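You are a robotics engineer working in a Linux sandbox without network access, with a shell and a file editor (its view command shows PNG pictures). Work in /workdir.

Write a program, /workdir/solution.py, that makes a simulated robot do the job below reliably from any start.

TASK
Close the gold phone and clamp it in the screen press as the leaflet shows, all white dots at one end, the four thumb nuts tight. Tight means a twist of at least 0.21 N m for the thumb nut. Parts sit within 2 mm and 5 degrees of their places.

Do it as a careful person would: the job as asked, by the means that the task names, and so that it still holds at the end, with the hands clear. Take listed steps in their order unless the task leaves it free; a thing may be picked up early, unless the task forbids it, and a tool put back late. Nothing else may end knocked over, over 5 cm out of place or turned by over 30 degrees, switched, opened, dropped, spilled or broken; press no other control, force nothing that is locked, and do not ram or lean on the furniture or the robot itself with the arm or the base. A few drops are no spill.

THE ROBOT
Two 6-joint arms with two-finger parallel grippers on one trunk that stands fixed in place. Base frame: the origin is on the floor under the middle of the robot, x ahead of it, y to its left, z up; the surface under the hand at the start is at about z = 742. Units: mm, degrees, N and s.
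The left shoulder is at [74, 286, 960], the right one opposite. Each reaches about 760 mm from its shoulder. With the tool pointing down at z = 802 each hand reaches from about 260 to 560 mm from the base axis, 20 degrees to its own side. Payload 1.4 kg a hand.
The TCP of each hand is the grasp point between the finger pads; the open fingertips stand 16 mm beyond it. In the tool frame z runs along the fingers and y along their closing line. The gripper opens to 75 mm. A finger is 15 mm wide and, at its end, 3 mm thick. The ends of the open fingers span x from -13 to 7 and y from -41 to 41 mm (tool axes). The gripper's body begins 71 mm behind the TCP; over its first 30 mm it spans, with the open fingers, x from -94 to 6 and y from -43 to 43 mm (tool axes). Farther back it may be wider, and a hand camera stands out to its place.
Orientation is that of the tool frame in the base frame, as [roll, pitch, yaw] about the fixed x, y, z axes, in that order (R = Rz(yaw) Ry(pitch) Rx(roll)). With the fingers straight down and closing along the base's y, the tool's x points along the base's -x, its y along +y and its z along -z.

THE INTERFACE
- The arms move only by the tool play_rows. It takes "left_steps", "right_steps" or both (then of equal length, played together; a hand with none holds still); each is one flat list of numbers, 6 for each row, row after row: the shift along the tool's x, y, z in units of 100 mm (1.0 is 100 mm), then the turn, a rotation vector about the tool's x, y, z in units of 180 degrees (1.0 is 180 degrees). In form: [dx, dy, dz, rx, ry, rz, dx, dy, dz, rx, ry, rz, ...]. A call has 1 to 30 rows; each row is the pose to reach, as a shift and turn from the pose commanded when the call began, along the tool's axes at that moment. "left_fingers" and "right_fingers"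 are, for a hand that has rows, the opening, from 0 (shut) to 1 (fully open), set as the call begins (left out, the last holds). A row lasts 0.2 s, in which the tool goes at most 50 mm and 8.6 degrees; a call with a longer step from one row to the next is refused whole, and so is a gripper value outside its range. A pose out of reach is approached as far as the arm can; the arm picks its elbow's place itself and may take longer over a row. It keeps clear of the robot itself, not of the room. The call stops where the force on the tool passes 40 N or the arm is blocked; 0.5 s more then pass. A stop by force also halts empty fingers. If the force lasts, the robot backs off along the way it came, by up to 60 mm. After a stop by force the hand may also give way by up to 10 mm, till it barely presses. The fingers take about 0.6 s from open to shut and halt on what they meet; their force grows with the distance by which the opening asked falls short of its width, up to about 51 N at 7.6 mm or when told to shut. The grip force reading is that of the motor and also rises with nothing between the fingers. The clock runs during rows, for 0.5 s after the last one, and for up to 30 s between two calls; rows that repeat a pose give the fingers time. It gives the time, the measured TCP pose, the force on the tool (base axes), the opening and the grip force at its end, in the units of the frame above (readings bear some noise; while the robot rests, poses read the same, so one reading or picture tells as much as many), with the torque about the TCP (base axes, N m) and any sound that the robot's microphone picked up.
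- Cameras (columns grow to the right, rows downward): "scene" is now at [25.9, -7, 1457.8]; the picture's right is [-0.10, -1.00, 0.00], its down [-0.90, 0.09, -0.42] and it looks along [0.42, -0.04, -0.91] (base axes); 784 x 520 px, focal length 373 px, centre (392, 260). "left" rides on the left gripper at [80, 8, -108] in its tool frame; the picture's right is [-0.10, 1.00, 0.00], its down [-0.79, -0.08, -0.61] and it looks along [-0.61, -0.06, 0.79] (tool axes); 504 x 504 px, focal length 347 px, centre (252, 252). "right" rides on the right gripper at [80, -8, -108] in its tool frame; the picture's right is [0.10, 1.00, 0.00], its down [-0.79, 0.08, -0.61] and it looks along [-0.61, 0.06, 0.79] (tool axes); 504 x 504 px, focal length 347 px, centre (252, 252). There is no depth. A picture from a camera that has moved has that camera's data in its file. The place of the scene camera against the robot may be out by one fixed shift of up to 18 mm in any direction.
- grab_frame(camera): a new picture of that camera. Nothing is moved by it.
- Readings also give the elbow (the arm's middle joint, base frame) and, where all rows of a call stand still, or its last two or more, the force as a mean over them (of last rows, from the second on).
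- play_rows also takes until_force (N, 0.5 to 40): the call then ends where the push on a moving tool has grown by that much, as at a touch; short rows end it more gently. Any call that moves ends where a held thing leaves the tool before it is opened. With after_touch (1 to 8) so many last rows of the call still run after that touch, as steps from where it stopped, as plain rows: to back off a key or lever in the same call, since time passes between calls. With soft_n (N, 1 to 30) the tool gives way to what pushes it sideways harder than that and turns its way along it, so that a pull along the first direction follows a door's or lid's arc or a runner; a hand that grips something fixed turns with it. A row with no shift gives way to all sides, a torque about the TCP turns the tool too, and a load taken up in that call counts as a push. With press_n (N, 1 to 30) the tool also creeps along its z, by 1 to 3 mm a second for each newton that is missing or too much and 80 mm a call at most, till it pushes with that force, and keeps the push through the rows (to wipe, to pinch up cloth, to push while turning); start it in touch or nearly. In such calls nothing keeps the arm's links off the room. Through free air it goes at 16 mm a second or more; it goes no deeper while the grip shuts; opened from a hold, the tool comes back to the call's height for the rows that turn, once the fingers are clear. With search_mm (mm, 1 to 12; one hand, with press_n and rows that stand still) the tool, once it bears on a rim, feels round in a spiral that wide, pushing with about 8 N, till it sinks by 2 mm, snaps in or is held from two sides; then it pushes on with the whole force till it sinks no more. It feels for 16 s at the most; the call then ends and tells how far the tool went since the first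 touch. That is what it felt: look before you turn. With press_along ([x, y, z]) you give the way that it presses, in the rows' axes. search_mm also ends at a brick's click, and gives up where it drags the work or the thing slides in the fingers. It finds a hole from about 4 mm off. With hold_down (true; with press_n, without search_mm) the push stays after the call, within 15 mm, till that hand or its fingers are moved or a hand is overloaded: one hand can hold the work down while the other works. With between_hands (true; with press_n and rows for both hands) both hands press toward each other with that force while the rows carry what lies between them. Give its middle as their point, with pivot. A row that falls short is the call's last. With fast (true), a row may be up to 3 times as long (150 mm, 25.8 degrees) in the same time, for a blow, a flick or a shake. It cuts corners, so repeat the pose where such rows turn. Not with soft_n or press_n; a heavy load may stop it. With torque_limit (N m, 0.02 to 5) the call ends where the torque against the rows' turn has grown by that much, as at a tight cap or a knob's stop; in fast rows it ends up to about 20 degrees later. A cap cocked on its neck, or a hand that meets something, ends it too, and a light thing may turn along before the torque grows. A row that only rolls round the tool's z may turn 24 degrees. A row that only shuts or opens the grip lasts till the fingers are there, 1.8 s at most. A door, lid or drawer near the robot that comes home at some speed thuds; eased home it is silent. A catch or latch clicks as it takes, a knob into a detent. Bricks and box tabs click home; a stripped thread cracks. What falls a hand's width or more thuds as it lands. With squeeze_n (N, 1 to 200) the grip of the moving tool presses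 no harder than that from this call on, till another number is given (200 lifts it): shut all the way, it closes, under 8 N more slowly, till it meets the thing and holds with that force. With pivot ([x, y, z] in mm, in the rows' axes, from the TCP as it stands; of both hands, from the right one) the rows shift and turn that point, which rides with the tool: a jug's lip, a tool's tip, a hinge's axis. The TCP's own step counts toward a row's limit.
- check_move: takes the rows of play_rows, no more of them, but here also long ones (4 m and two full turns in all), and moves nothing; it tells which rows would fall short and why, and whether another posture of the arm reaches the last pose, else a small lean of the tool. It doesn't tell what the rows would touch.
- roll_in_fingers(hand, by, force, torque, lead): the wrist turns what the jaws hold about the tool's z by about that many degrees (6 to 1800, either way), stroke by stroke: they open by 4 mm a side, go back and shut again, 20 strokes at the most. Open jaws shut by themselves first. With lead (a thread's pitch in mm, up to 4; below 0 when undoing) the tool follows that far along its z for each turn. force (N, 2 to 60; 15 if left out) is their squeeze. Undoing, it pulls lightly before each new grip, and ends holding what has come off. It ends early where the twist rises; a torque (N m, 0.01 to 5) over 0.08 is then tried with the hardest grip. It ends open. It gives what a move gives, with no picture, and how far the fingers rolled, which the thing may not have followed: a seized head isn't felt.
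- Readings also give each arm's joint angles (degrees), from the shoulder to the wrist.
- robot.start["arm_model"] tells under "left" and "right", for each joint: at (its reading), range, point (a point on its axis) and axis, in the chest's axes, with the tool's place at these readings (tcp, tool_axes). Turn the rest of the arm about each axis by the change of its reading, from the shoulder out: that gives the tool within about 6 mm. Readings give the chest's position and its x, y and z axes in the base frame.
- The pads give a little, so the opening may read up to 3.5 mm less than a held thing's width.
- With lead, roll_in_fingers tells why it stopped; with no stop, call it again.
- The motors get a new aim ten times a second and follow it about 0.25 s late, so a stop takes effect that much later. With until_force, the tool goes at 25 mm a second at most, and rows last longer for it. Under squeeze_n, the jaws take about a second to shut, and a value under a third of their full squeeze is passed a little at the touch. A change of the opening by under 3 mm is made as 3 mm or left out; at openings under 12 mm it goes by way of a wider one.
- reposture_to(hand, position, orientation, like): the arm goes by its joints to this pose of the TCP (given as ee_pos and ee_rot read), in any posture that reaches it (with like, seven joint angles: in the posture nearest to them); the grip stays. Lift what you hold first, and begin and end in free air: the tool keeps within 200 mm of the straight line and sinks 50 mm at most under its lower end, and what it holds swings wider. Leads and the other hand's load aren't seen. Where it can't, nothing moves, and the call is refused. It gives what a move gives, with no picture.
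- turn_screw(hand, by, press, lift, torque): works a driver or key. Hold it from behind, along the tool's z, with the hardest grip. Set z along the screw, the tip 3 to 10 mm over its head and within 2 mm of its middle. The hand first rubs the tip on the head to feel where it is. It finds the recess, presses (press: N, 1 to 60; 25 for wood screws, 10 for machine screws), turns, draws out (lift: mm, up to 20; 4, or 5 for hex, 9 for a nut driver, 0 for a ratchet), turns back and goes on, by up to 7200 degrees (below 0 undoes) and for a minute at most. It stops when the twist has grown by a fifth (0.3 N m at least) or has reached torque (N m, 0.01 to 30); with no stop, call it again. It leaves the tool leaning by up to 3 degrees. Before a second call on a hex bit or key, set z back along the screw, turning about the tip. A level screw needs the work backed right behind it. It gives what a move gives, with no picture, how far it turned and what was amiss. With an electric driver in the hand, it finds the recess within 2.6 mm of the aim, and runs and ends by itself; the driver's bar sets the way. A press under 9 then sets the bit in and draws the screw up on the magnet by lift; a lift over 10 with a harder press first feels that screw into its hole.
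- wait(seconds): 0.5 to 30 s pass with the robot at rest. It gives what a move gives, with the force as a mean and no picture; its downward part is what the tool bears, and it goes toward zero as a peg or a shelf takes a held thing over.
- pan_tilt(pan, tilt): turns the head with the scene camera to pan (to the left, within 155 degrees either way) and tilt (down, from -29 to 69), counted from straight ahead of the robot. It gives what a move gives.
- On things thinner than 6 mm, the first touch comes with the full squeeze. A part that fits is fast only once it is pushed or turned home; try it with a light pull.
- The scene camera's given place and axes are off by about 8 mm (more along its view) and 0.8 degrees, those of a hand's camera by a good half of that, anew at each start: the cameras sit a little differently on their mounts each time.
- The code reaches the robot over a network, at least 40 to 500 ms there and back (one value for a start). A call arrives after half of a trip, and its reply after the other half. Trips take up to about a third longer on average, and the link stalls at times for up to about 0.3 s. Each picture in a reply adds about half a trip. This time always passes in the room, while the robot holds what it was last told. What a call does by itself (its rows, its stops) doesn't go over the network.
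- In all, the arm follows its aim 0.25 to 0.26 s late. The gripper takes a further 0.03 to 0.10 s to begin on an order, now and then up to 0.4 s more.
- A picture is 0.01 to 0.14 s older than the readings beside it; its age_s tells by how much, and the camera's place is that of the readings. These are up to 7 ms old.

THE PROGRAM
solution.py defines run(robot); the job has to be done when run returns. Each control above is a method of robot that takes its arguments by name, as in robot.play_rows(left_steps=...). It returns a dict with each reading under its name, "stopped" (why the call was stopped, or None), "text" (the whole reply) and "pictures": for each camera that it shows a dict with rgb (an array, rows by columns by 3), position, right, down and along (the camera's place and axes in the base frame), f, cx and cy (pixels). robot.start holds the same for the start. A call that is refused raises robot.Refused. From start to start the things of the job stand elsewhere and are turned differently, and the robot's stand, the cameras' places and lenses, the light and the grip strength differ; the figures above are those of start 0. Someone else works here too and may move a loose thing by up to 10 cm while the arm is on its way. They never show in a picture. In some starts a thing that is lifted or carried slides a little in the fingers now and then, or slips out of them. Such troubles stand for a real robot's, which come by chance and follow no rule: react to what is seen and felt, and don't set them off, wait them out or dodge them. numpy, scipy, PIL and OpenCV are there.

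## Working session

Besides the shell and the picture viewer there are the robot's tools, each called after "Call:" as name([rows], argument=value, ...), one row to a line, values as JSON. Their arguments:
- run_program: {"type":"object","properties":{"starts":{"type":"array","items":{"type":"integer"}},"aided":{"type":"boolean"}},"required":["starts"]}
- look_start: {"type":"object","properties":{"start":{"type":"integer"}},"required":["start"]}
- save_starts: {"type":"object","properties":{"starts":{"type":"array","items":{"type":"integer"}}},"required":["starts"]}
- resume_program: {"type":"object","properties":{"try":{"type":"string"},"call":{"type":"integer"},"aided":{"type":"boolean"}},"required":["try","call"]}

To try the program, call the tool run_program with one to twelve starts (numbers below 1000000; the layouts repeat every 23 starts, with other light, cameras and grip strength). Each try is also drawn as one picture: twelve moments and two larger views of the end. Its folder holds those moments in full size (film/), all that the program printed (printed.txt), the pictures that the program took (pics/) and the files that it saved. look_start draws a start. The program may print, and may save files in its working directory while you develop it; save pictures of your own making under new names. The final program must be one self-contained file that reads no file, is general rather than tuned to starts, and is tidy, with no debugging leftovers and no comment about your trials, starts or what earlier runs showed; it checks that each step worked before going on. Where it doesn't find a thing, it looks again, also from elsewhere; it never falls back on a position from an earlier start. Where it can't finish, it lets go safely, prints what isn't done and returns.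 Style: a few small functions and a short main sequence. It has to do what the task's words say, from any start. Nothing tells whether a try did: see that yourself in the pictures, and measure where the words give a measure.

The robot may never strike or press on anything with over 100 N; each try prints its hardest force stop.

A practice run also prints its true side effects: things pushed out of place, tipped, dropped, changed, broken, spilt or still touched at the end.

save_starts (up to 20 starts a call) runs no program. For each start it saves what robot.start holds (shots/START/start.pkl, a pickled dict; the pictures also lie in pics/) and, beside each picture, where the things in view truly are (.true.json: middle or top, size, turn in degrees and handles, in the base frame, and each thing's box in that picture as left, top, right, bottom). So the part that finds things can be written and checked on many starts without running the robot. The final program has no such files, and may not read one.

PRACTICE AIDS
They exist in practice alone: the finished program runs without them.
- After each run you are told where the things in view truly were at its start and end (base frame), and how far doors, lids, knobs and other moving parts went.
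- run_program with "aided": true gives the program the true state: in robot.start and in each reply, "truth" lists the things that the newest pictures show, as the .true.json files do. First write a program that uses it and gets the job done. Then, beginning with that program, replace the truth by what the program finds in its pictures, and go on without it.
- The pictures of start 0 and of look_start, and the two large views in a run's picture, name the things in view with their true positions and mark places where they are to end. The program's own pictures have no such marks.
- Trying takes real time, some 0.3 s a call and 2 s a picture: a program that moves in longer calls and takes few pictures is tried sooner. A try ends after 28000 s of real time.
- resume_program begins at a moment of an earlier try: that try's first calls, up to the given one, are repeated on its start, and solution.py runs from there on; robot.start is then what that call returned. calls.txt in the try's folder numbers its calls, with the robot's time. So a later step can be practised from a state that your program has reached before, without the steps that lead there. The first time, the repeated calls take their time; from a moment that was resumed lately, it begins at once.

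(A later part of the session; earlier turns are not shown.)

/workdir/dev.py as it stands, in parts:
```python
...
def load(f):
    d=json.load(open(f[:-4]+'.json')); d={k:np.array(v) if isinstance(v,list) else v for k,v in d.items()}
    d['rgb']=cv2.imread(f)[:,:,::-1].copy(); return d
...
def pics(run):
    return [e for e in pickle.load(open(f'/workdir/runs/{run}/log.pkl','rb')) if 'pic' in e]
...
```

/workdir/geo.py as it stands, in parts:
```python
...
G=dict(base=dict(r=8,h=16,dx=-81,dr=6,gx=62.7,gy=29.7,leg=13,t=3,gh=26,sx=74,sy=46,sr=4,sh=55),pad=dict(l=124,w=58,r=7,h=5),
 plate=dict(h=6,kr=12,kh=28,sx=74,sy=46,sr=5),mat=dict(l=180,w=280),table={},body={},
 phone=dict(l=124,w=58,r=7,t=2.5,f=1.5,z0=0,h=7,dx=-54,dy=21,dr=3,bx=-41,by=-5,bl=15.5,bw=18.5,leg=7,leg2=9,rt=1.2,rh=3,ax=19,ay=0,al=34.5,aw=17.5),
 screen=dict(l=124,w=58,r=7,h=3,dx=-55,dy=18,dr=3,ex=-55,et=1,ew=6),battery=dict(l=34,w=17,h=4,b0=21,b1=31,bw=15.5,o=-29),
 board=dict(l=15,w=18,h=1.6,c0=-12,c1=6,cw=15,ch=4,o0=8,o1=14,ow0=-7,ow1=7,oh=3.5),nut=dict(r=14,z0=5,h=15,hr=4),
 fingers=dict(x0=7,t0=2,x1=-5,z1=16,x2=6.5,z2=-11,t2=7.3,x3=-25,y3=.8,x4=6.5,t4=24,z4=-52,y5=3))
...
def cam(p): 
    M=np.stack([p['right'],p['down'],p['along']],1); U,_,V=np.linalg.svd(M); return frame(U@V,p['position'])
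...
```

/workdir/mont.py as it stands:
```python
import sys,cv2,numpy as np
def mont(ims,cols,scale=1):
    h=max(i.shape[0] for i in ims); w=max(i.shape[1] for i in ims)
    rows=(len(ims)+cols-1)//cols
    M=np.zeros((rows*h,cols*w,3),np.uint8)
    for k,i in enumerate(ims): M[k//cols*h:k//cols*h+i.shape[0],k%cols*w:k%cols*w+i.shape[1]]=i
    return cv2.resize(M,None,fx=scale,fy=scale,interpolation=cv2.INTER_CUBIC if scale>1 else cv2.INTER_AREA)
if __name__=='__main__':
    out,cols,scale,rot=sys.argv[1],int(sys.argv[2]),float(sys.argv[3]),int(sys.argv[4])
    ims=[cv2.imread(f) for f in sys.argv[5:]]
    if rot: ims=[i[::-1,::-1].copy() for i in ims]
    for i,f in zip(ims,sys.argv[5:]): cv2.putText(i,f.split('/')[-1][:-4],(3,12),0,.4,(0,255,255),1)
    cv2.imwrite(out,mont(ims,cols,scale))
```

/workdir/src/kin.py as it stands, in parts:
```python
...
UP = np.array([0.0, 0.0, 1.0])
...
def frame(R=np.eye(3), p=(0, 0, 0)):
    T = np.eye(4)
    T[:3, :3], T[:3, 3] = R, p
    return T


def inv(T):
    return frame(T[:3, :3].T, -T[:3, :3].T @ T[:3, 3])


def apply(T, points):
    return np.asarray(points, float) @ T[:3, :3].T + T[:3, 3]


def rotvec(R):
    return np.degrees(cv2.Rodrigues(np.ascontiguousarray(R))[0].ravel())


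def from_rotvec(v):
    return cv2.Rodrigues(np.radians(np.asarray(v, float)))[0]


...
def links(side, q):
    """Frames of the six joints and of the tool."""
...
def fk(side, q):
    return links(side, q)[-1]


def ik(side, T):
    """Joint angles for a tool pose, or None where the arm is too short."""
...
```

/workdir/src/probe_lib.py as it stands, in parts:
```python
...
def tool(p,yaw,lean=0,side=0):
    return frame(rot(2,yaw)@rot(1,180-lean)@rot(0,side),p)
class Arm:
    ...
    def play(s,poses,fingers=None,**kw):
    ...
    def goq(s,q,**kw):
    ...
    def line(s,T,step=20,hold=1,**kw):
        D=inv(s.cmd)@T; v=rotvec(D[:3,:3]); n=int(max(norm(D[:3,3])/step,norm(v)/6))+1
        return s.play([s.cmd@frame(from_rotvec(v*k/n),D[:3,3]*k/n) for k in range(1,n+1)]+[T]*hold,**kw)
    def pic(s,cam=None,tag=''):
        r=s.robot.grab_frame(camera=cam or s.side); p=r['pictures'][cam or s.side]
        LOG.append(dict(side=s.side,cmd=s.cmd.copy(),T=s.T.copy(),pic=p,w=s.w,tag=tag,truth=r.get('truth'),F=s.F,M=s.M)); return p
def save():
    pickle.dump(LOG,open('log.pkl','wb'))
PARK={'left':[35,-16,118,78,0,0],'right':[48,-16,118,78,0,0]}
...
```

View /workdir/pics/a.png

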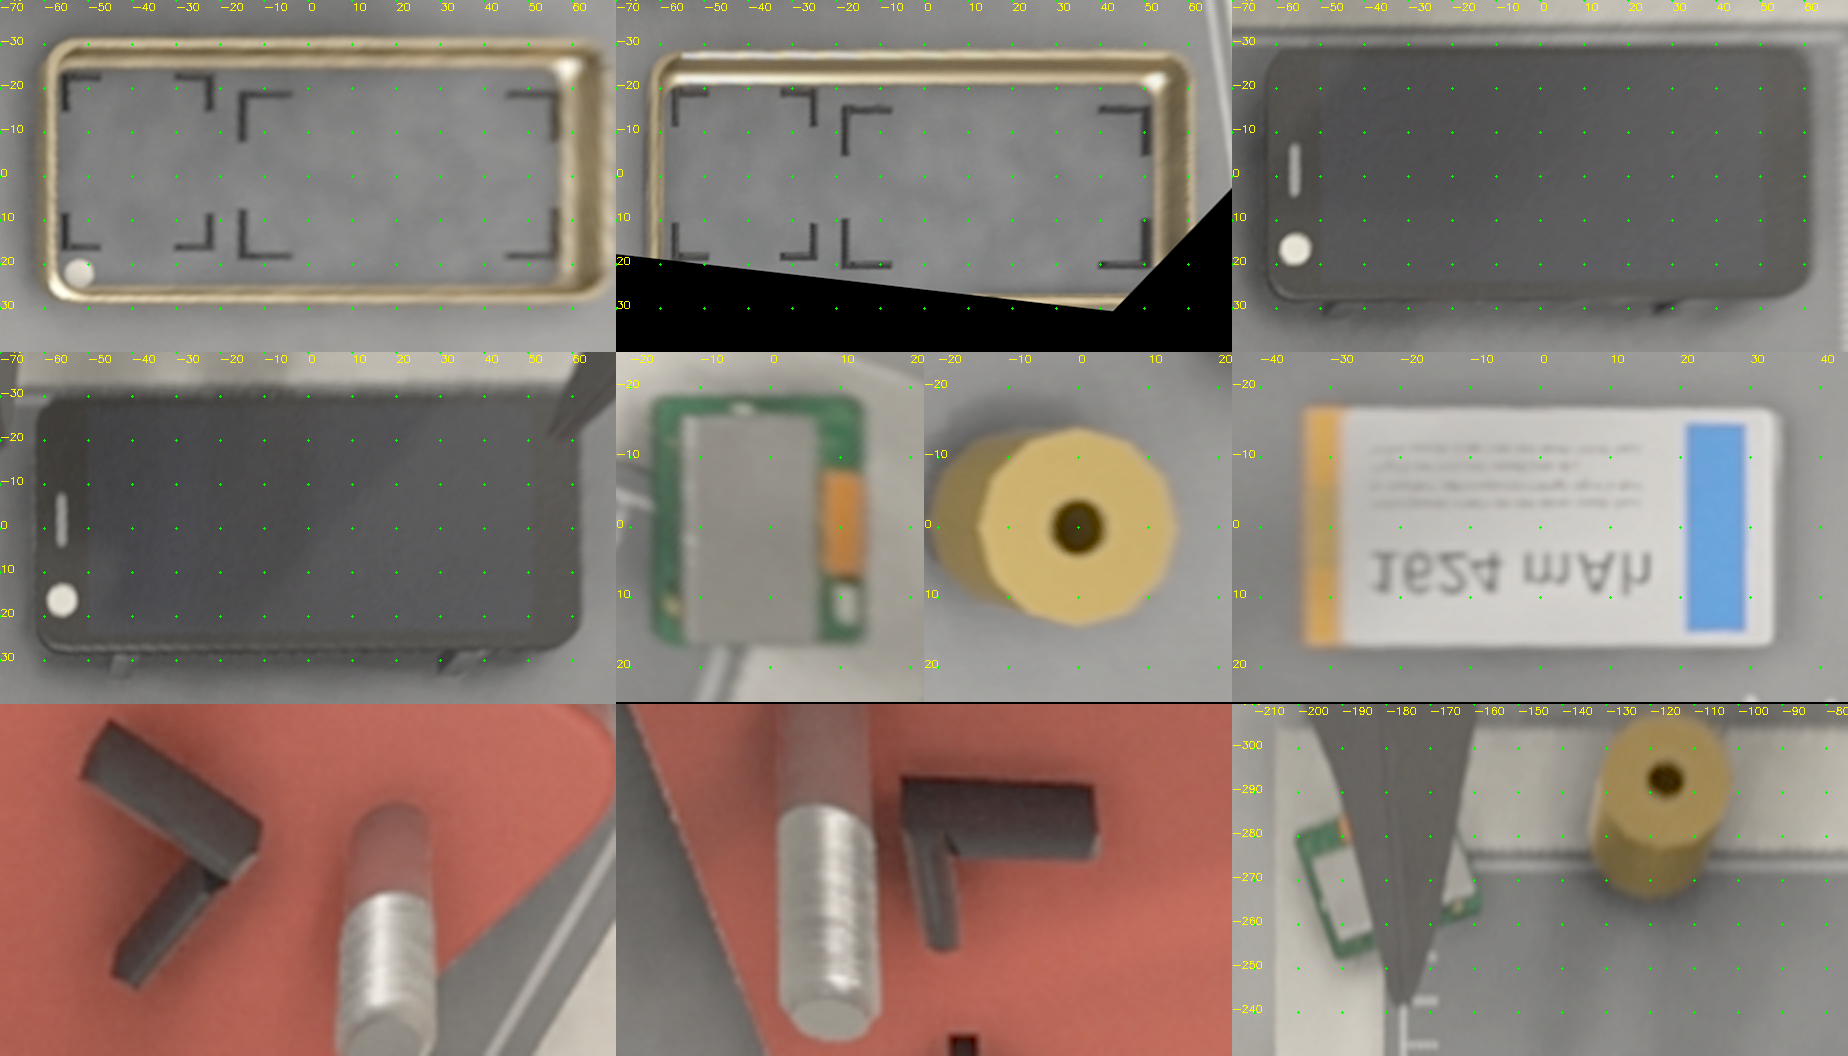

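```bash
cd /workdir; cat > t3.py <<'E'
from geo import *
from scipy.optimize import least_squares
P=pics('005_start0')[1:]; C,Wp=pickle.load(open('ba0.pkl','rb'))
def grav(side,q):
    L=links(side,q); ms=[(1,1.47,(0,0,132)),(2,.98,(0,0,125)),(3,.47,(-50,0,55)),(4,.4,(0,0,0)),(5,.6,(5,0,80))]
    ax=[2,1,1,1,0,2]
    return np.array([sum(m*9.81e-3*np.cross(apply(L[k],c)-L[j][:3,3],-UP)@L[j][:3,ax[j]] for k,m,c in ms if k>=j) for j in range(6)])
for side in ('left','right'):
    D=[(ik(side,e['T']),inv(e['T'])@cam(e['pic']),c,ik(side,e['cmd'])) for e,c in zip(P,C) if e['side']==side]
    Gv=[grav(side,d[0]) for d in D]; print(np.mean(Gv,0),np.std(Gv,0))
    for mode in (0,1,2):
        sig=np.r_[[3]*6,[5]*3,[.5]*3,[1.]*3,[.1]*3,[.5 if mode else 1e-5]*3,[1 if mode else 1e-5]*3,[.5 if mode>1 else 1e-5]*6]
        def res(x,raw=False):
            r=[]
            for (q,M,c,qc),g in zip(D,Gv):
                T=frame(from_rotvec(x[15:18]),x[12:15])@fk(side,q+x[:6]+x[18:24]*g+x[24:30]*np.tanh(g/.05))@frame(p=x[6:9])@M@frame(from_rotvec(x[9:12]))
                r.append(np.r_[apply(c,[0,0,140])-apply(T,[0,0,140]),rotvec(c[:3,:3]@T[:3,:3].T)])
            r=np.array(r)
            return r if raw else np.r_[(r/[.5,.5,.5,.15,.15,.15]).ravel(),x/sig]
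        x=least_squares(res,np.zeros(30),loss='soft_l1',x_scale=sig).x; r=res(x,True)
        print(side,mode,x[:6],x[6:12],x[12:18],x[18:24],x[24:],'rms',r.std(0))
    print(np.c_[r,[d[0]-d[3] for d in D]])
E
python3 t3.py
```

```text
[ 0.   10.2   4.82  0.34  0.   -0.  ] [0.   1.71 0.4  0.39 0.11 0.01]
left 0 [ 0.49  0.62  0.03 -0.06  0.66  5.71] [-3.75 -2.05 -1.2  -0.23  0.01  0.17] [ 1.09  0.51 -0.42  0.29 -0.08 -0.04] [ 0.  0.  0.  0. -0. -0.] [-0.  0.  0.  0.  0. -0.] rms [0.85 0.9  0.63 0.19 0.24 0.16]
left 1 [ 0.51  0.22 -0.3  -0.    0.71  5.73] [-3.48 -1.65  0.47 -0.27  0.11  0.25] [ 1.41  0.62 -0.5   0.3  -0.12 -0.04] [ 0.    0.03  0.04  0.58 -0.46 -0.17] [ 0.  0. -0.  0.  0. -0.] rms [0.91 0.83 0.6  0.17 0.13 0.16]
left 2 [ 0.54  0.3  -0.12 -0.11  0.75  5.74] [-3.5  -1.64  0.22 -0.26  0.1   0.25] [ 1.51  0.48 -0.28  0.31 -0.13 -0.04] [ 0.    0.02  0.02  0.41 -1.4  -0.07] [ 0.    0.01 -0.    0.11  0.13 -0.48] rms [0.86 0.81 0.6  0.17 0.12 0.15]
[[  0.05   0.95   0.41  -0.12  -0.12   0.2    0.05  -0.72   0.57   0.27  -0.55   0.43]
 [ -0.21  -1.41  -0.12  -0.27  -0.02  -0.04  -0.29   0.9   -0.42   0.65   0.52   0.21]
 [  2.27   0.59   0.95  -0.04  -0.32   0.14   0.17  -0.27  -0.7    0.25  -0.71  -0.63]
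 [ -1.48  -0.71  -0.92   0.13  -0.19  -0.06   0.2    0.88  -0.21   0.41   0.56   0.65]
 [ -0.52  -1.23   0.24   0.24   0.06  -0.28  -0.14   0.81   0.31  -0.04  -0.63  -0.47]
 [  0.33   0.58   0.58   0.18   0.01   0.04   0.31   1.28  -0.69   0.53   0.57   0.48]
 [  0.68   0.56  -0.13  -0.05   0.03   0.05   0.38   1.09  -0.49   0.57   0.64  -0.38]
 [  0.02  -0.9   -0.52  -0.04  -0.02  -0.08  -0.35   0.62  -0.43   0.71  -0.55  -0.58]
 [  0.28   0.36   1.15  -0.01  -0.09   0.15   0.32  -0.96   0.92  -0.71   0.77  -0.24]
 [ -0.12   0.46   0.21   0.01  -0.02   0.02   0.29   0.9   -0.57   0.69   0.61   0.72]
 [  0.37   0.77  -0.41   0.1   -0.12   0.17   1.9   -2.91   3.51  -3.22   1.71  -5.07]
 [ -1.44  -0.38  -0.67   0.47  -0.15  -0.17   1.66  -2.87   6.74  -5.15   0.45  -4.12]
 [ -0.75  -0.49   0.14   0.03   0.16  -0.13   0.91  -1.8    4.67  -3.66   2.68  -4.39]
 [  0.81   0.87   0.1    0.09  -0.17   0.22   1.92  -3.48   4.82  -4.37   3.58  -2.41]
 [ -0.21  -1.39  -0.09  -0.07   0.12  -0.16   2.82  -9.66  18.42 -10.42   1.87  -3.21]
 [  0.26  -0.05  -1.07  -0.09  -0.06  -0.08   2.68  -2.92   7.85  -5.3    2.34  -3.19]]
[ 0.   11.03  5.16  0.6  -0.06 -0.  ] [0.  1.9 0.4 0.2 0.1 0. ]
right 0 [ 0.08  1.39 -0.65  3.66  0.09 -2.52] [2.89 0.64 0.92 0.49 0.36 0.15] [22.4  -0.48 -1.09  0.02 -0.63  0.05] [0. 0. 0. 0. 0. 0.] [-0.  0. -0.  0.  0.  0.] rms [1.46 1.24 0.76 0.23 0.22 0.14]
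right 1 [ 0.12  0.94 -1.09  3.54  0.11 -2.48] [3.16 0.47 3.13 0.38 0.3  0.13] [23.24 -0.22 -0.75  0.02 -0.64  0.06] [0.   0.01 0.13 0.52 1.5  0.25] [-0.  0. -0.  0.  0.  0.] rms [1.37 1.19 0.75 0.21 0.15 0.15]
right 2 [ 0.03  0.4  -1.09  3.77  0.28 -2.56] [3.02 0.56 4.43 0.19 0.29 0.12] [13.43 -0.8  -0.49 -0.04 -0.11  0.05] [-0.    0.02  0.06  0.65 -2.65  0.09] [ 0.    0.01 -0.03  0.09  0.88  0.82] rms [1.21 0.92 1.05 0.22 0.19 0.12]
[[ 0.06 -0.39 -0.06  0.05  0.12  0.1   0.28 -0.97  0.81  0.02 -0.48 -0.34]
 [ 1.65  0.45 -0.34 -0.01 -0.09 -0.04  0.21 -0.99  0.74 -0.85  0.57  0.29]
 [ 1.54 -1.33  0.13 -0.04  0.03 -0.06 -0.28 -0.69 -0.08  0.11  0.63  0.45]
 [-0.17  0.23  0.64 -0.18  0.2   0.25  0.38 -0.52 -0.12  0.21  0.56 -0.55]
 [ 0.4  -1.96 -3.   -0.31  0.08 -0.05 -0.35  1.05 -0.27  0.3  -0.63 -0.51]
 [-0.61 -0.59 -1.63 -0.3  -0.43  0.13  0.25 -0.5   0.3  -0.41  0.53 -0.5 ]
 [-1.23  0.49  0.94 -0.32 -0.43  0.03  0.23 -0.91  0.52 -0.72  0.49  0.36]
 [-3.48 -0.11 -0.61  0.22 -0.03  0.2   0.26 -1.18  1.26 -0.64  0.17 -0.32]
 [ 1.44  1.23  1.74  0.18 -0.39  0.16  0.31  1.25 -1.39  0.51 -0.53 -0.37]
 [ 0.94 -1.72  0.23  0.15 -0.11 -0.07 -0.15 -1.11  1.82 -1.13 -0.71  0.32]
 [-0.51 -0.   -0.31  0.1   0.06 -0.03  0.34  1.55 -0.95  0.38  0.73 -0.31]
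 [-0.32  0.16 -0.38  0.04 -0.13 -0.06  0.37  1.57 -0.71  0.69  0.83  0.5 ]
 [-0.04 -0.07 -0.1  -0.17 -0.19 -0.08  0.14  0.77 -0.49  0.57 -0.33  0.3 ]
 [ 0.85  0.24  0.94 -0.17  0.03  0.05  0.4  -0.72  0.26 -0.12  0.7  -0.26]
 [-0.18 -0.05 -0.11  0.5  -0.04 -0.23 -0.45  0.93 -0.53  0.47 -0.85 -0.74]
 [-0.07  1.61  0.32  0.19  0.04 -0.08  0.3   1.01 -0.65  0.56  0.54  0.21]]
```

```bash
cd /workdir; cat > t3.py <<'E'
from geo import *
from scipy.optimize import least_squares
P=pics('005_start0')[1:]; C,Wp=pickle.load(open('ba0.pkl','rb'))
def grav(side,q):
    L=links(side,q); ms=[(1,1.47,(0,0,132)),(2,.98,(0,0,125)),(3,.47,(-50,0,55)),(4,.4,(0,0,0)),(5,.6,(5,0,80))]
    ax=[2,1,1,1,0,2]
    return np.array([sum(m*9.81e-3*np.cross(apply(L[k],c)-L[j][:3,3],-UP)@L[j][:3,ax[j]] for k,m,c in ms if k>=j) for j in range(6)])
for side in ('left','right'):
    D=[(ik(side,e['T']),inv(e['T'])@cam(e['pic']),c,ik(side,e['cmd'])) for e,c in zip(P,C) if e['side']==side]
    if side=='left': D=D[:10]
    Gv=[grav(side,d[0]) for d in D]
    for mode in ('','b','bg','bs','bx','bsg','bsgx'):
        o=lambda c,s:s if c in mode else 1e-5
        sig=np.r_[[3]*6,[5]*3,[.5]*3,[o('x',15)]*3,[o('x',.5)]*3,[o('g',.5)]*6,[o('b',.2)]*6,[o('s',.03)]*6]
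        def res(x,raw=False):
            r=[]
            for (q,M,c,qc),g in zip(D,Gv):
                T=frame(from_rotvec(x[15:18]),x[12:15])@fk(side,q+x[:6]+x[18:24]*g+x[24:30]*np.tanh((q-qc)/.2)+x[30:36]*(q-[0,45,70,50,0,0]))@frame(p=x[6:9])@M@frame(from_rotvec(x[9:12]))
                r.append(np.r_[apply(c,[0,0,140])-apply(T,[0,0,140]),rotvec(c[:3,:3]@T[:3,:3].T)])
            r=np.array(r)
            return r if raw else np.r_[(r/[.5,.5,.5,.15,.15,.15]).ravel(),x/sig]
        x=least_squares(res,np.zeros(36),x_scale=sig).x; r=res(x,True)
        print(side,mode,x[:6],x[6:12],x[12:][sig[12:]>1e-4],'rms',r.std(0))
E
python3 t3.py
```

```text
left  [-0.06  0.65 -0.41  0.1   0.39  5.19] [-3.39 -2.13 -1.03 -0.11  0.03  0.25] [] rms [0.97 1.25 0.64 0.31 0.22 0.14]
left b [-0.18  0.67 -0.43  0.05  0.34  5.15] [-3.61 -1.96 -1.46 -0.11  0.01  0.23] [ 0.22  0.11 -0.02  0.    0.07  0.04] rms [0.71 0.58 0.53 0.31 0.17 0.14]
left bg [-0.18  0.43 -0.37  0.07  0.47  5.15] [-3.51 -1.52 -0.7  -0.12  0.19  0.38] [-0.    0.02 -0.03  0.54 -0.57  0.01  0.21  0.11  0.01 -0.1   0.06  0.03] rms [0.81 0.37 0.54 0.26 0.14 0.16]
left bs [ 0.02  0.56 -0.56  0.44  0.49  5.2 ] [-3.27 -1.56 -0.11 -0.07  0.27  0.43] [ 0.23  0.1  -0.02 -0.26  0.08  0.05  0.01  0.   -0.   -0.01  0.01  0.  ] rms [0.74 0.49 0.49 0.24 0.19 0.12]
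left bx [ 0.32  1.13 -0.15  0.1   0.76  5.48] [-3.99 -1.48 -2.33 -0.16 -0.09  0.13] [13.95  0.64 -3.96  0.26 -0.88 -0.07  0.19  0.08  0.01  0.02  0.09  0.07] rms [0.58 0.32 0.35 0.19 0.12 0.07]
left bsg [ 0.13 -1.49 -0.63  0.5   0.55  5.22] [-3.08 -1.44  1.26 -0.07  0.34  0.49] [ 0.    0.2  -0.06  0.72 -0.19  0.01  0.24  0.07 -0.02 -0.26  0.08  0.04  0.01 -0.01  0.01  0.    0.01  0.  ] rms [0.73 0.51 0.54 0.22 0.13 0.12]
left bsgx [0.66 0.17 0.79 0.11 0.88 5.5 ] [-3.56 -1.22 -0.07 -0.16  0.15  0.33] [13.63  0.1  -3.67  0.26 -0.73 -0.06 -0.    0.01 -0.05  0.42 -0.08 -0.01  0.21  0.09  0.03 -0.13  0.08  0.02  0.01  0.   -0.   -0.01  0.   -0.  ] rms [0.43 0.31 0.28 0.12 0.07 0.07]
right  [-0.56  2.29 -3.29  4.23  0.3  -3.55] [1.04 1.88 1.85 0.81 0.24 0.38] [] rms [1.76 3.55 1.53 0.44 0.33 0.13]
right b [-0.68  2.64 -3.1   3.76  0.34 -3.48] [-0.15  1.44 -1.35  0.75  0.32  0.44] [0.34 0.12 0.12 0.09 0.1  0.1 ] rms [1.31 3.05 1.64 0.42 0.31 0.22]
right bg [-0.7   4.07 -2.39  4.25  0.52 -3.37] [-0.41  0.8  -3.19  0.5   0.49  0.53] [ 0.   -0.07 -0.26 -0.31  1.73 -0.05  0.4   0.1   0.1   0.05  0.02  0.06] rms [1.17 2.91 1.2  0.33 0.43 0.2 ]
right bs [ 0.11  3.42 -4.68  5.12  0.67 -3.18] [ 0.23 -0.17 -0.4   0.33  0.58  0.46] [ 0.26  0.05  0.06  0.06 -0.05  0.13 -0.02  0.01  0.02  0.02 -0.02  0.  ] rms [1.32 1.33 1.08 0.31 0.43 0.33]
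right bx [-0.17  2.18 -1.25  4.16 -0.11 -2.49] [ 1.73  0.37 -1.97  0.46  0.37  0.2 ] [32.52  1.38 -5.85  0.17 -1.34  0.18  0.24  0.07  0.05  0.02  0.09  0.05] rms [0.96 0.5  0.57 0.13 0.22 0.09]
right bsg [ 0.12  2.76 -8.49  4.84  0.61 -3.2 ] [ 0.33 -0.29  0.16  0.32  0.5   0.41] [ 0.    0.06  0.67  1.08 -0.01 -0.01  0.26  0.02  0.13  0.12 -0.04  0.13 -0.02  0.01  0.04  0.05 -0.02  0.  ] rms [1.23 1.35 1.08 0.29 0.33 0.34]
right bsgx [ 0.02  0.67 -1.18  5.9  -0.11 -2.39] [ 1.89 -0.04  0.12  0.33  0.32  0.17] [ 32.72  -0.56 -15.09   0.08  -1.34   0.19  -0.     0.08  -0.34   1.02  -0.05  -0.     0.24   0.04   0.02   0.02   0.04   0.06  -0.     0.02   0.02   0.01  -0.01   0.  ] rms [0.66 0.35 0.46 0.11 0.16 0.11]
```

```bash
cd /workdir
cat > src/p3.py <<'E'

def run(robot):
    L,R=Arm(robot,'left'),Arm(robot,'right')
    R.goq([30,-35,125,85,0,0])
    q0=ik('left',tool([400,20,830],-30)); L.goq(q0)
    def show(t): print(t,'err',L.q-ik('left',L.cmd),'dq',L.q-q0,'p',L.T[:3,3],'F',L.F)
    show('arrive')
    L.play([L.cmd]*5); show('hold')
    sg=np.array([1,1,-1,1,1,1.])*[.4,1,.7,.7,.7,.7]
    for s in [.3,.6,.9,1.2,1.3,1.4,1.5,1.6,1.9,1,.4,.1,-.2,-.3,-.4,-.5,-.8]:
        L.play([fk('left',q0+s*sg)]); show(s)
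    for k in range(2):
        L.goq(q0+(3 if k else -3)*sg)
        L.play([fk('left',q0+a*sg*(-1)**j) for j,a in enumerate([2,1.8,1.6,1.45,1.3,1.15,1,.85,.7,.5,0]) for _ in range(2)]); show('dither')
    L.line(tool([370,20,790],-30),fingers=0)
    for z in (770,765,762,759,756,753,750,747,744,750,756,762,768,774):
        L.line(tool([370,20,z],-30),step=3,hold=2); show(z)
        if z in(770,750,744): L.pic(tag='touch')
    L.line(tool([370,20,850],-30)); L.goq(PARK['left']); robot.pan_tilt(pan=8,tilt=55); L.pic('scene')
    save()
E
cat src/kin.py src/probe_lib.py src/p3.py > solution.py
```

```text
(no output)
```

Call:
run_program(starts=[0], aided=true)

```text
start 0: the program ran to its end; ended at 76 s after 47 calls; force stops 0; side effects: none; picture: runs/007_start0/film.png
truly, at the start (base frame, mm): screen press base middle [466.0, 72.0, 770.0], turned -66.0 degrees; pressing pad middle [201.0, 60.0, 744.0], turned -45.0 degrees; open gold phone middle [592.0, -31.0, 745.0], turned 53.0 degrees; small logic board middle [487.0, -309.0, 744.0], turned -64.0 degrees; narrow silver battery middle [465.0, -212.0, 744.0], turned 163.0 degrees; small phone screen middle [647.0, -95.0, 751.0], turned 45.0 degrees; pressing pad middle [373.0, -59.0, 744.0], turned 108.0 degrees; press plate middle [332.0, 198.0, 756.0], turned 45.0 degrees; thumb nut middle [493.0, -138.0, 749.0], turned 6.0 degrees; thumb nut middle [538.0, -168.0, 749.0], turned 140.0 degrees; thumb nut middle [532.0, -271.0, 749.0], turned -129.0 degrees; thumb nut middle [307.0, 21.0, 749.0], turned 98.0 degrees; tablet main board middle [152.0, 258.0, 751.0], turned -45.0 degrees; tablet battery middle [255.0, 304.0, 745.0], turned -45.0 degrees; tablet battery middle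 [198.0, 361.0, 745.0], turned -45.0 degrees; press leaflet middle [591.0, 265.0, 873.0], turned -48.0 degrees
truly, at the end (base frame, mm): screen press base middle [466.0, 72.0, 770.0], turned -66.0 degrees; pressing pad middle [201.0, 60.0, 744.0], turned -45.0 degrees; open gold phone middle [592.0, -31.0, 745.0], turned 53.0 degrees; small logic board middle [487.0, -309.0, 744.0], turned -64.0 degrees; narrow silver battery middle [465.0, -212.0, 744.0], turned 163.0 degrees; small phone screen middle [647.0, -95.0, 751.0], turned 45.0 degrees; pressing pad middle [373.0, -59.0, 744.0], turned 108.0 degrees; press plate middle [332.0, 198.0, 756.0], turned 45.0 degrees; thumb nut middle [493.0, -138.0, 749.0], turned 6.0 degrees; thumb nut middle [538.0, -168.0, 749.0], turned 140.0 degrees; thumb nut middle [532.0, -271.0, 749.0], turned -129.0 degrees; thumb nut middle [307.0, 21.0, 749.0], turned 98.0 degrees; tablet battery middle [198.0, 361.0, 745.0], turned -45.0 degrees; tablet battery middle [255.0, 304.0, 745.0], turned -45.0 degrees; tablet main board middle [152.0, 258.0, 751.0], turned -45.0 degrees; open tablet middle [57.0, 467.0, 755.0], turned -45.0 degrees
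13 -0.46  0.61  0.51  0.34] dq [ 0.06  0.73 -0.18  0.33  0.23  0.06] p [398.2  21.2 825.6] F [ 4.4 -2.4 -1.5]
-0.5 err [ 0.26  1.23 -0.53  0.68  0.58  0.41] dq [ 0.06  0.73 -0.18  0.33  0.23  0.06] p [398.2  21.2 825.6] F [ 3.9 -1.1 -0.4]
-0.8 err [ 0.3   1.02 -0.1   0.15  0.7   0.64] dq [-0.02  0.22  0.46 -0.41  0.14  0.08] p [398.8  20.3 826.4] F [ 0.7 -0.3 -0.9]
dither err [ 0.04  0.39 -0.09  0.19  0.07  0.04] dq [ 0.04  0.39 -0.09  0.19  0.07  0.04] p [399.1  20.9 827.6] F [ 3.1 -1.5 -0.2]
dither err [ 0.01  0.3  -0.16  0.36  0.08 -0.09] dq [ 0.01  0.3  -0.16  0.36  0.08 -0.09] p [398.8  20.7 828.7] F [-2.7  1.  -0.4]
770 err [ 0.18 -0.49 -0.66  0.94  0.06  0.48] dq [ -2.15  -1.61  15.76 -14.37   0.06  -1.85] p [372.2  20.1 776.3] F [-0.1  0.4  1.3]
765 err [ 0.19 -0.6  -0.92  0.99  0.11  0.49] dq [ -2.14  -1.18  15.74 -15.09   0.11  -1.84] p [373.5  18.9 772.9] F [ 0.8 -0.3  1. ]
762 err [ 0.16 -0.75 -0.64  0.86  0.11  0.46] dq [ -2.17  -1.    16.15 -15.67   0.11  -1.87] p [372.9  19.1 769.9] F [-0.2  0.6  2. ]
759 err [ 0.16 -0.7  -0.74  0.9   0.11  0.46] dq [ -2.17  -0.63  16.17 -16.07   0.11  -1.87] p [373.1  18.9 766.9] F [ 0.3 -0.1  1.2]
756 err [ 0.15 -0.62 -0.81  1.01  0.12  0.45] dq [ -2.18  -0.22  16.2  -16.41   0.12  -1.88] p [372.9  18.9 763.7] F [ 0.3 -0.1  1.6]
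753 err [ 0.13 -0.61 -1.    1.09  0.11  0.43] dq [ -2.19   0.13  16.11 -16.77   0.11  -1.89] p [373.5  18.3 761.3] F [0.1 0.5 0.7]
750 err [ 0.13 -0.87 -0.81  1.15  0.11  0.43] dq [ -2.2    0.21  16.4  -17.14   0.11  -1.9 ] p [373.1  18.6 759.5] F [ 1.1 -0.3  3.4]
747 err [ 0.13 -1.2  -0.88  1.55  0.11  0.43] dq [ -2.2    0.23  16.41 -17.17   0.11  -1.9 ] p [373.1  18.6 759.3] F [-0.4  1.5  3.7]
744 err [ 0.11 -1.53 -0.95  1.95  0.11  0.41] dq [ -2.22   0.25  16.42 -17.21   0.11  -1.92] p [373.   18.5 759.1] F [0.6 0.3 4.8]
750 err [ 0.13 -0.86 -0.8   1.14  0.11  0.43] dq [ -2.2    0.22  16.41 -17.16   0.11  -1.9 ] p [373.1  18.6 759.4] F [ 1.1 -0.2  2.9]
756 err [ 0.09 -0.15 -0.74  0.48  0.03  0.39] dq [ -2.23   0.25  16.28 -16.94   0.03  -1.93] p [372.9  18.7 759.8] F [-0.8  0.2  0.9]
762 err [ 0.12  0.42 -0.43 -0.31  0.04  0.42] dq [ -2.21   0.16  16.36 -16.84   0.04  -1.91] p [372.5  19.2 760.2] F [ 0.8 -0.6  0.2]
768 err [ 0.15  0.99 -0.11 -0.39  0.09  0.45] dq [ -2.18   0.09  16.41 -16.01   0.09  -1.88] p [369.9  21.6 761.2] F [ 1.4 -0.6 -1.1]
774 err [ 0.17  1.37  0.03 -0.2   0.12  0.47] dq [ -2.16  -0.16  16.25 -14.9    0.12  -1.86] p [367.8  23.5 764.3] F [ 0.2 -0.6 -0.8]
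```

```bash
cd /workdir; head -12 $(ls -d runs/* | tail -1)/printed.txt
```

```text
arrive err [-0.06 -0.67  0.19  0.94 -0.33 -0.46] dq [-0.06 -0.67  0.19  0.94 -0.33 -0.46] p [397.5  22.2 834.9] F [-4.3  2.2 -0.7]
hold err [-0.09 -0.6   0.03  0.83 -0.36 -0.39] dq [-0.09 -0.6   0.03  0.83 -0.36 -0.39] p [398.3  21.5 834.9] F [-4.   2.6 -0.4]
0.3 err [-0.23 -0.95  0.27  0.44 -0.61 -0.52] dq [-0.11 -0.65  0.06  0.65 -0.4  -0.31] p [398.8  21.  835. ] F [ 0.5 -1.1  0.4]
0.6 err [-0.23 -0.92  0.52  0.2  -0.36 -0.41] dq [ 0.01 -0.32  0.1   0.62  0.06  0.01] p [398.1  21.4 832.5] F [-2.4  1.5 -0.1]
0.9 err [-0.34 -1.13  0.58  0.05 -0.57 -0.61] dq [ 0.02 -0.23 -0.05  0.68  0.06  0.02] p [398.4  21.3 832.4] F [-2.9  1.   0.8]
1.2 err [-0.29 -0.64  0.07  0.23 -0.51 -0.55] dq [ 0.19  0.56 -0.77  1.07  0.33  0.29] p [398.9  21.8 829.5] F [-5.5  3.9 -0.7]
1.3 err [-0.22 -0.84  0.34 -0.05 -0.5  -0.61] dq [ 0.3   0.46 -0.57  0.86  0.41  0.3 ] p [399.4  22.2 829.4] F [-2.2  0.9  0.1]
1.4 err [-0.25 -0.81  0.19  0.07 -0.55 -0.67] dq [ 0.31  0.59 -0.79  1.05  0.43  0.31] p [399.4  22.2 829.4] F [-1.3  2.   0.2]
1.5 err [-0.28 -0.47  0.04 -0.01 -0.7  -0.43] dq [ 0.32  1.03 -1.01  1.04  0.35  0.62] p [399.8  22.6 826.9] F [ 0.1 -0.4 -0.5]
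1.6 err [-0.29 -0.47 -0.03  0.05 -0.66 -0.47] dq [ 0.35  1.13 -1.15  1.17  0.46  0.65] p [399.7  22.6 826.8] F [-2.5  1.9 -0.1]
1.9 err [-0.25 -0.76  0.21 -0.24 -0.58 -0.32] dq [ 0.51  1.14 -1.12  1.09  0.75  1.01] p [400.2  23.  826.6] F [-2.   2.3  0.9]
1 err [ 0.01  0.07 -0.4   0.46 -0.04  0.21] dq [ 0.41  1.07 -1.1   1.16  0.66  0.91] p [399.7  22.7 827.1] F [-1.6  1.2 -0.3]
```

```bash
cd /workdir; cat > src/p4.py <<'E'

def run(robot):
    L,R=Arm(robot,'left'),Arm(robot,'right')
    R.goq([35,-35,125,85,0,0])
    q0=ik('left',tool([420,100,840],-30)); L.goq(q0)
    d=np.array([.3,.9,.55,.6,.6,.5]); bias=np.array([0,.25,-.1,.3,0,0])
    for mask in ([0,0,0,1,1,1],[1,0,1,0,0,0]):
      for s in (1,-1):
        for A in [1.2,1.5,1.5,1.8,1.8,2.2,2.6,3.2]:
            q=L.q.copy(); p=L.T[:3,3].copy()
            L.play([fk('left',q-bias+s*A*d*mask),fk('left',q-bias)]); print(s*A,L.q-q,L.T[:3,3]-p)
    for s in (1,-1,1,-1):
        q=L.q.copy(); L.play([fk('left',q-bias+s*np.array([0,a,0,0,0,0])) for a in (.9,1.2,1.5,1.8)]); print('J2',L.q-q)
    save()
E
cat src/kin.py src/probe_lib.py src/p4.py > solution.py
python3 - <<'E'
from dev import *
LOG=pickle.load(open('runs/007_start0/log.pkl','rb'))
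O=[]
for e in LOG:
    if 'r' in e:
        r=e['r']; j=np.array(r['left_joint angles']); q=np.array([-j[0],j[1],j[3],j[4],90-j[5],-j[6]]); T=fk('left',q)
        Tm=frame(Rot.from_euler('xyz',r['left_ee_rot'],degrees=True).as_matrix(),r['left_ee_pos'])
        O.append(np.r_[T[:3,3]-Tm[:3,3],rotvec(T[:3,:3]@Tm[:3,:3].T),q-ik('left',Tm),r['right_ee_pos'],np.array(r['right_ee_rot'])%360])
O=np.array(O)[3:]; print(O.mean(0),O.std(0),sep='\n'); print(O[5:15,12:])
E
```

```text
[  -0.09    0.06   -0.05    0.      0.02    0.03    0.01   -0.01    0.03   -0.      0.01   -0.03  140.5  -252.25  993.33  179.72    5.11  209.53]
[0.25 0.22 0.26 0.04 0.05 0.05 0.03 0.06 0.1  0.06 0.04 0.03 0.32 0.36 0.43 0.04 0.1  0.05]
[[ 140.9 -251.8  993.9  179.7    5.2  209.5]
 [ 140.9 -251.8  993.9  179.7    5.2  209.5]
 [ 140.8 -251.9  993.8  179.7    5.2  209.5]
 [ 140.8 -251.9  993.8  179.7    5.2  209.5]
 [ 140.8 -251.9  993.8  179.7    5.2  209.5]
 [ 140.8 -251.9  993.8  179.7    5.2  209.5]
 [ 140.7 -251.9  993.7  179.7    5.2  209.5]
 [ 140.7 -252.   993.7  179.7    5.2  209.5]
 [ 140.7 -252.   993.7  179.7    5.2  209.5]
 [ 140.7 -252.1  993.3  179.7    5.2  209.5]]
```

Call:
run_program(starts=[3], aided=true)

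```text
start 3: the program ran to its end; ended at 46 s after 38 calls; force stops 0; side effects: none; picture: runs/008_start3/film.png
truly, at the start (base frame, mm): screen press base middle [559.0, 240.0, 770.0], turned -44.0 degrees; pressing pad middle [269.0, 190.0, 744.0], turned -49.0 degrees; open gold phone middle [643.0, 99.0, 745.0], turned 43.0 degrees; small logic board middle [539.0, 36.0, 744.0], turned 117.0 degrees; narrow silver battery middle [568.0, -88.0, 744.0], turned -140.0 degrees; small phone screen middle [712.0, 46.0, 751.0], turned 43.0 degrees; pressing pad middle [402.0, 106.0, 744.0], turned 36.0 degrees; press plate middle [367.0, 298.0, 756.0], turned 47.0 degrees; thumb nut middle [451.0, 36.0, 749.0], turned -142.0 degrees; thumb nut middle [500.0, -64.0, 749.0], turned -179.0 degrees; thumb nut middle [623.0, -31.0, 749.0], turned -152.0 degrees; thumb nut middle [447.0, 216.0, 749.0], turned -28.0 degrees; shield can middle [194.0, 322.0, 744.0], turned -45.0 degrees; tablet main board middle [223.0, 400.0, 751.0], turned -45.0 degrees; tablet battery middle [325.0, 445.0, 745.0], turned -45.0 degrees; tablet battery middle [269.0, 502.0, 745.0], turned -45.0 degrees
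truly, at the end (base frame, mm): screen press base middle [559.0, 240.0, 770.0], turned -44.0 degrees; pressing pad middle [269.0, 190.0, 744.0], turned -49.0 degrees; open gold phone middle [643.0, 99.0, 745.0], turned 43.0 degrees; small logic board middle [539.0, 36.0, 744.0], turned 117.0 degrees; narrow silver battery middle [568.0, -88.0, 744.0], turned -140.0 degrees; small phone screen middle [712.0, 46.0, 751.0], turned 43.0 degrees; pressing pad middle [402.0, 106.0, 744.0], turned 36.0 degrees; press plate middle [367.0, 298.0, 756.0], turned 47.0 degrees; thumb nut middle [451.0, 36.0, 749.0], turned -142.0 degrees; thumb nut middle [500.0, -64.0, 749.0], turned -179.0 degrees; thumb nut middle [623.0, -31.0, 749.0], turned -152.0 degrees; thumb nut middle [447.0, 216.0, 749.0], turned -28.0 degrees; shield can middle [194.0, 322.0, 744.0], turned -45.0 degrees; tablet battery middle [325.0, 445.0, 745.0], turned -45.0 degrees; press leaflet middle [707.0, 384.0, 873.0], turned -41.0 degrees
1.2 [ 0.04  0.12 -0.64  0.32 -0.1   0.24] [ 1.9 -0.2  1.7]
1.5 [-0.04 -0.07 -0.15  0.02  0.2   0.26] [ 0.4 -1.   1. ]
1.5 [ 0.08 -0.05  0.09 -0.25  0.01  0.18] [ 0.9  0.3 -0.2]
1.8 [ 0.21 -0.05  0.01 -0.04  0.41  0.31] [0.5 0.4 0.3]
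1.8 [ 0.01  0.08 -0.09  0.22  0.3   0.31] [-0.8 -0.2 -0.1]
2.2 [-0.11 -0.07  0.16 -0.17  0.3   0.19] [-0.7 -1.4 -0.2]
2.6 [-0.1   0.12 -0.19 -0.02  0.31  0.2 ] [ 0.  -1.7 -0.2]
3.2 [-0.09 -0.12  0.29 -0.25  0.5   0.11] [-1.2 -1.7 -0.4]
-1.2 [-0.01  0.02 -0.01 -0.12  0.   -0.31] [ 0.3 -0.5 -0.2]
-1.5 [ 0.05 -0.03  0.29 -0.48 -0.2  -0.35] [ 0.8  0.3 -1.2]
-1.5 [-0.05  0.01  0.13 -0.55 -0.39 -0.25] [ 1.7 -0.3 -0.9]
-1.8 [ 0.05  0.03 -0.11 -0.33 -0.2  -0.26] [ 2.  -0.3  0. ]
-1.8 [-0.05  0.04  0.16 -0.21 -0.2  -0.15] [ 0.   0.1 -1. ]
-2.2 [ 0.02 -0.1   0.23 -0.43 -0.2  -0.18] [ 1.   0.1 -0.4]
-2.6 [-0.04  0.04 -0.02 -0.33 -0.41 -0.44] [ 1.5 -0.2 -0.4]
-3.2 [-0.05 -0.01 -0.37  0.08 -0.41 -0.35] [ 1.7 -0.3  1.5]
1.2 [ 0.06 -0.03 -0.16 -0.12 -0.   -0.04] [ 1.4 -0.3  0.7]
1.5 [0.01 0.08 0.13 0.09 0.   0.11] [-1.   0.7 -1. ]
1.5 [-0.06  0.07  0.12  0.11 -0.   -0.06] [-1.3  0.2 -0.9]
1.8 [-0.04 -0.16  0.33 -0.17  0.1  -0.04] [-0.9 -0.2 -0.2]
1.8 [-0.06  0.05  0.15  0.2  -0.1  -0.06] [-1.6  0.7 -0.8]
2.2 [ 0.03 -0.11  0.21 -0.11 -0.   -0.07] [-0.3  0.4 -0.1]
2.6 [ 0.04  0.07  0.03  0.11 -0.   -0.06] [-0.5  0.6 -0.5]
3.2 [ 0.08 -0.05 -0.03 -0.12 -0.1  -0.02] [1.1 0.4 0.4]
-1.2 [ 0.14  0.15 -0.26  0.11  0.1   0.04] [0.9 0.4 0. ]
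-1.5 [-0.04 -0.13 -0.33 -0.24 -0.   -0.04] [ 2.5 -1.7  2. ]
-1.5 [-0.13  0.01 -0.7   0.09 -0.   -0.03] [ 2.4 -2.4  2.6]
-1.8 [-0.09  0.02 -0.24 -0.08 -0.01 -0.09] [ 1.  -1.4  0.7]
-1.8 [-0.1  -0.08 -0.06  0.04 -0.   -0.  ] [-0.1 -0.8  0.8]
-2.2 [-0.17  0.12 -0.21 -0.11 -0.01 -0.07] [ 0.5 -1.8 -0.1]
-2.6 [-0.16 -0.11  0.27 -0.36 -0.   -0.06] [-0.3 -1.2 -0.4]
-3.2 [ 0.01  0.   -0.41 -0.1   0.1   0.01] [ 2.1 -1.4  1.5]
J2 [-0.02  0.74  0.19 -0.33  0.   -0.02]
J2 [ 0.03 -0.92  0.35 -0.53 -0.    0.03]
J2 [-0.07  0.95  0.   -0.36 -0.1   0.03]
J2 [-0.07 -0.55  0.12 -0.06 -0.01 -0.07]
```

```bash
cd /workdir; cat > src/p4.py <<'E'

def run(robot):
    L,R=Arm(robot,'left'),Arm(robot,'right')
    R.goq([45,-35,125,85,0,0])
    q0=ik('left',tool([420,150,860],-30)); L.goq(q0)
    E=[]
    for s in (1,-1,1,-1):
        q=q0+s*np.array([2,2,-3,3,3,3]); L.goq(q); E.append(L.q-q)
    d=abs(E[2]-E[3])/2; bias=(E[2]+E[3])/2; print('d',d,'bias',bias)
    rng=np.random.default_rng(0)
    for name,mask,rep in (('all',np.ones(6),1),('all2',np.ones(6),2),('wrist',np.array([0,0,0,1,1,1]),1)):
        O=[]
        for k in range(7):
            q=q0+rng.normal(0,.3,6)*mask
            L.play([fk('left',q+a*d*mask*[1,1,-1,1,1,1]*(-1)**j) for j,a in enumerate([*np.geomspace(2.6 if rep==1 else 1.8,.7,13),0]) for _ in range(rep)])
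            O.append(np.r_[L.q-q,L.T[:3,3]-L.cmd[:3,3]])
        print(name,np.mean(O[1:],0),np.std(O[1:],0))
E
cat src/kin.py src/probe_lib.py src/p4.py > solution.py
```

```text
(no output)
```

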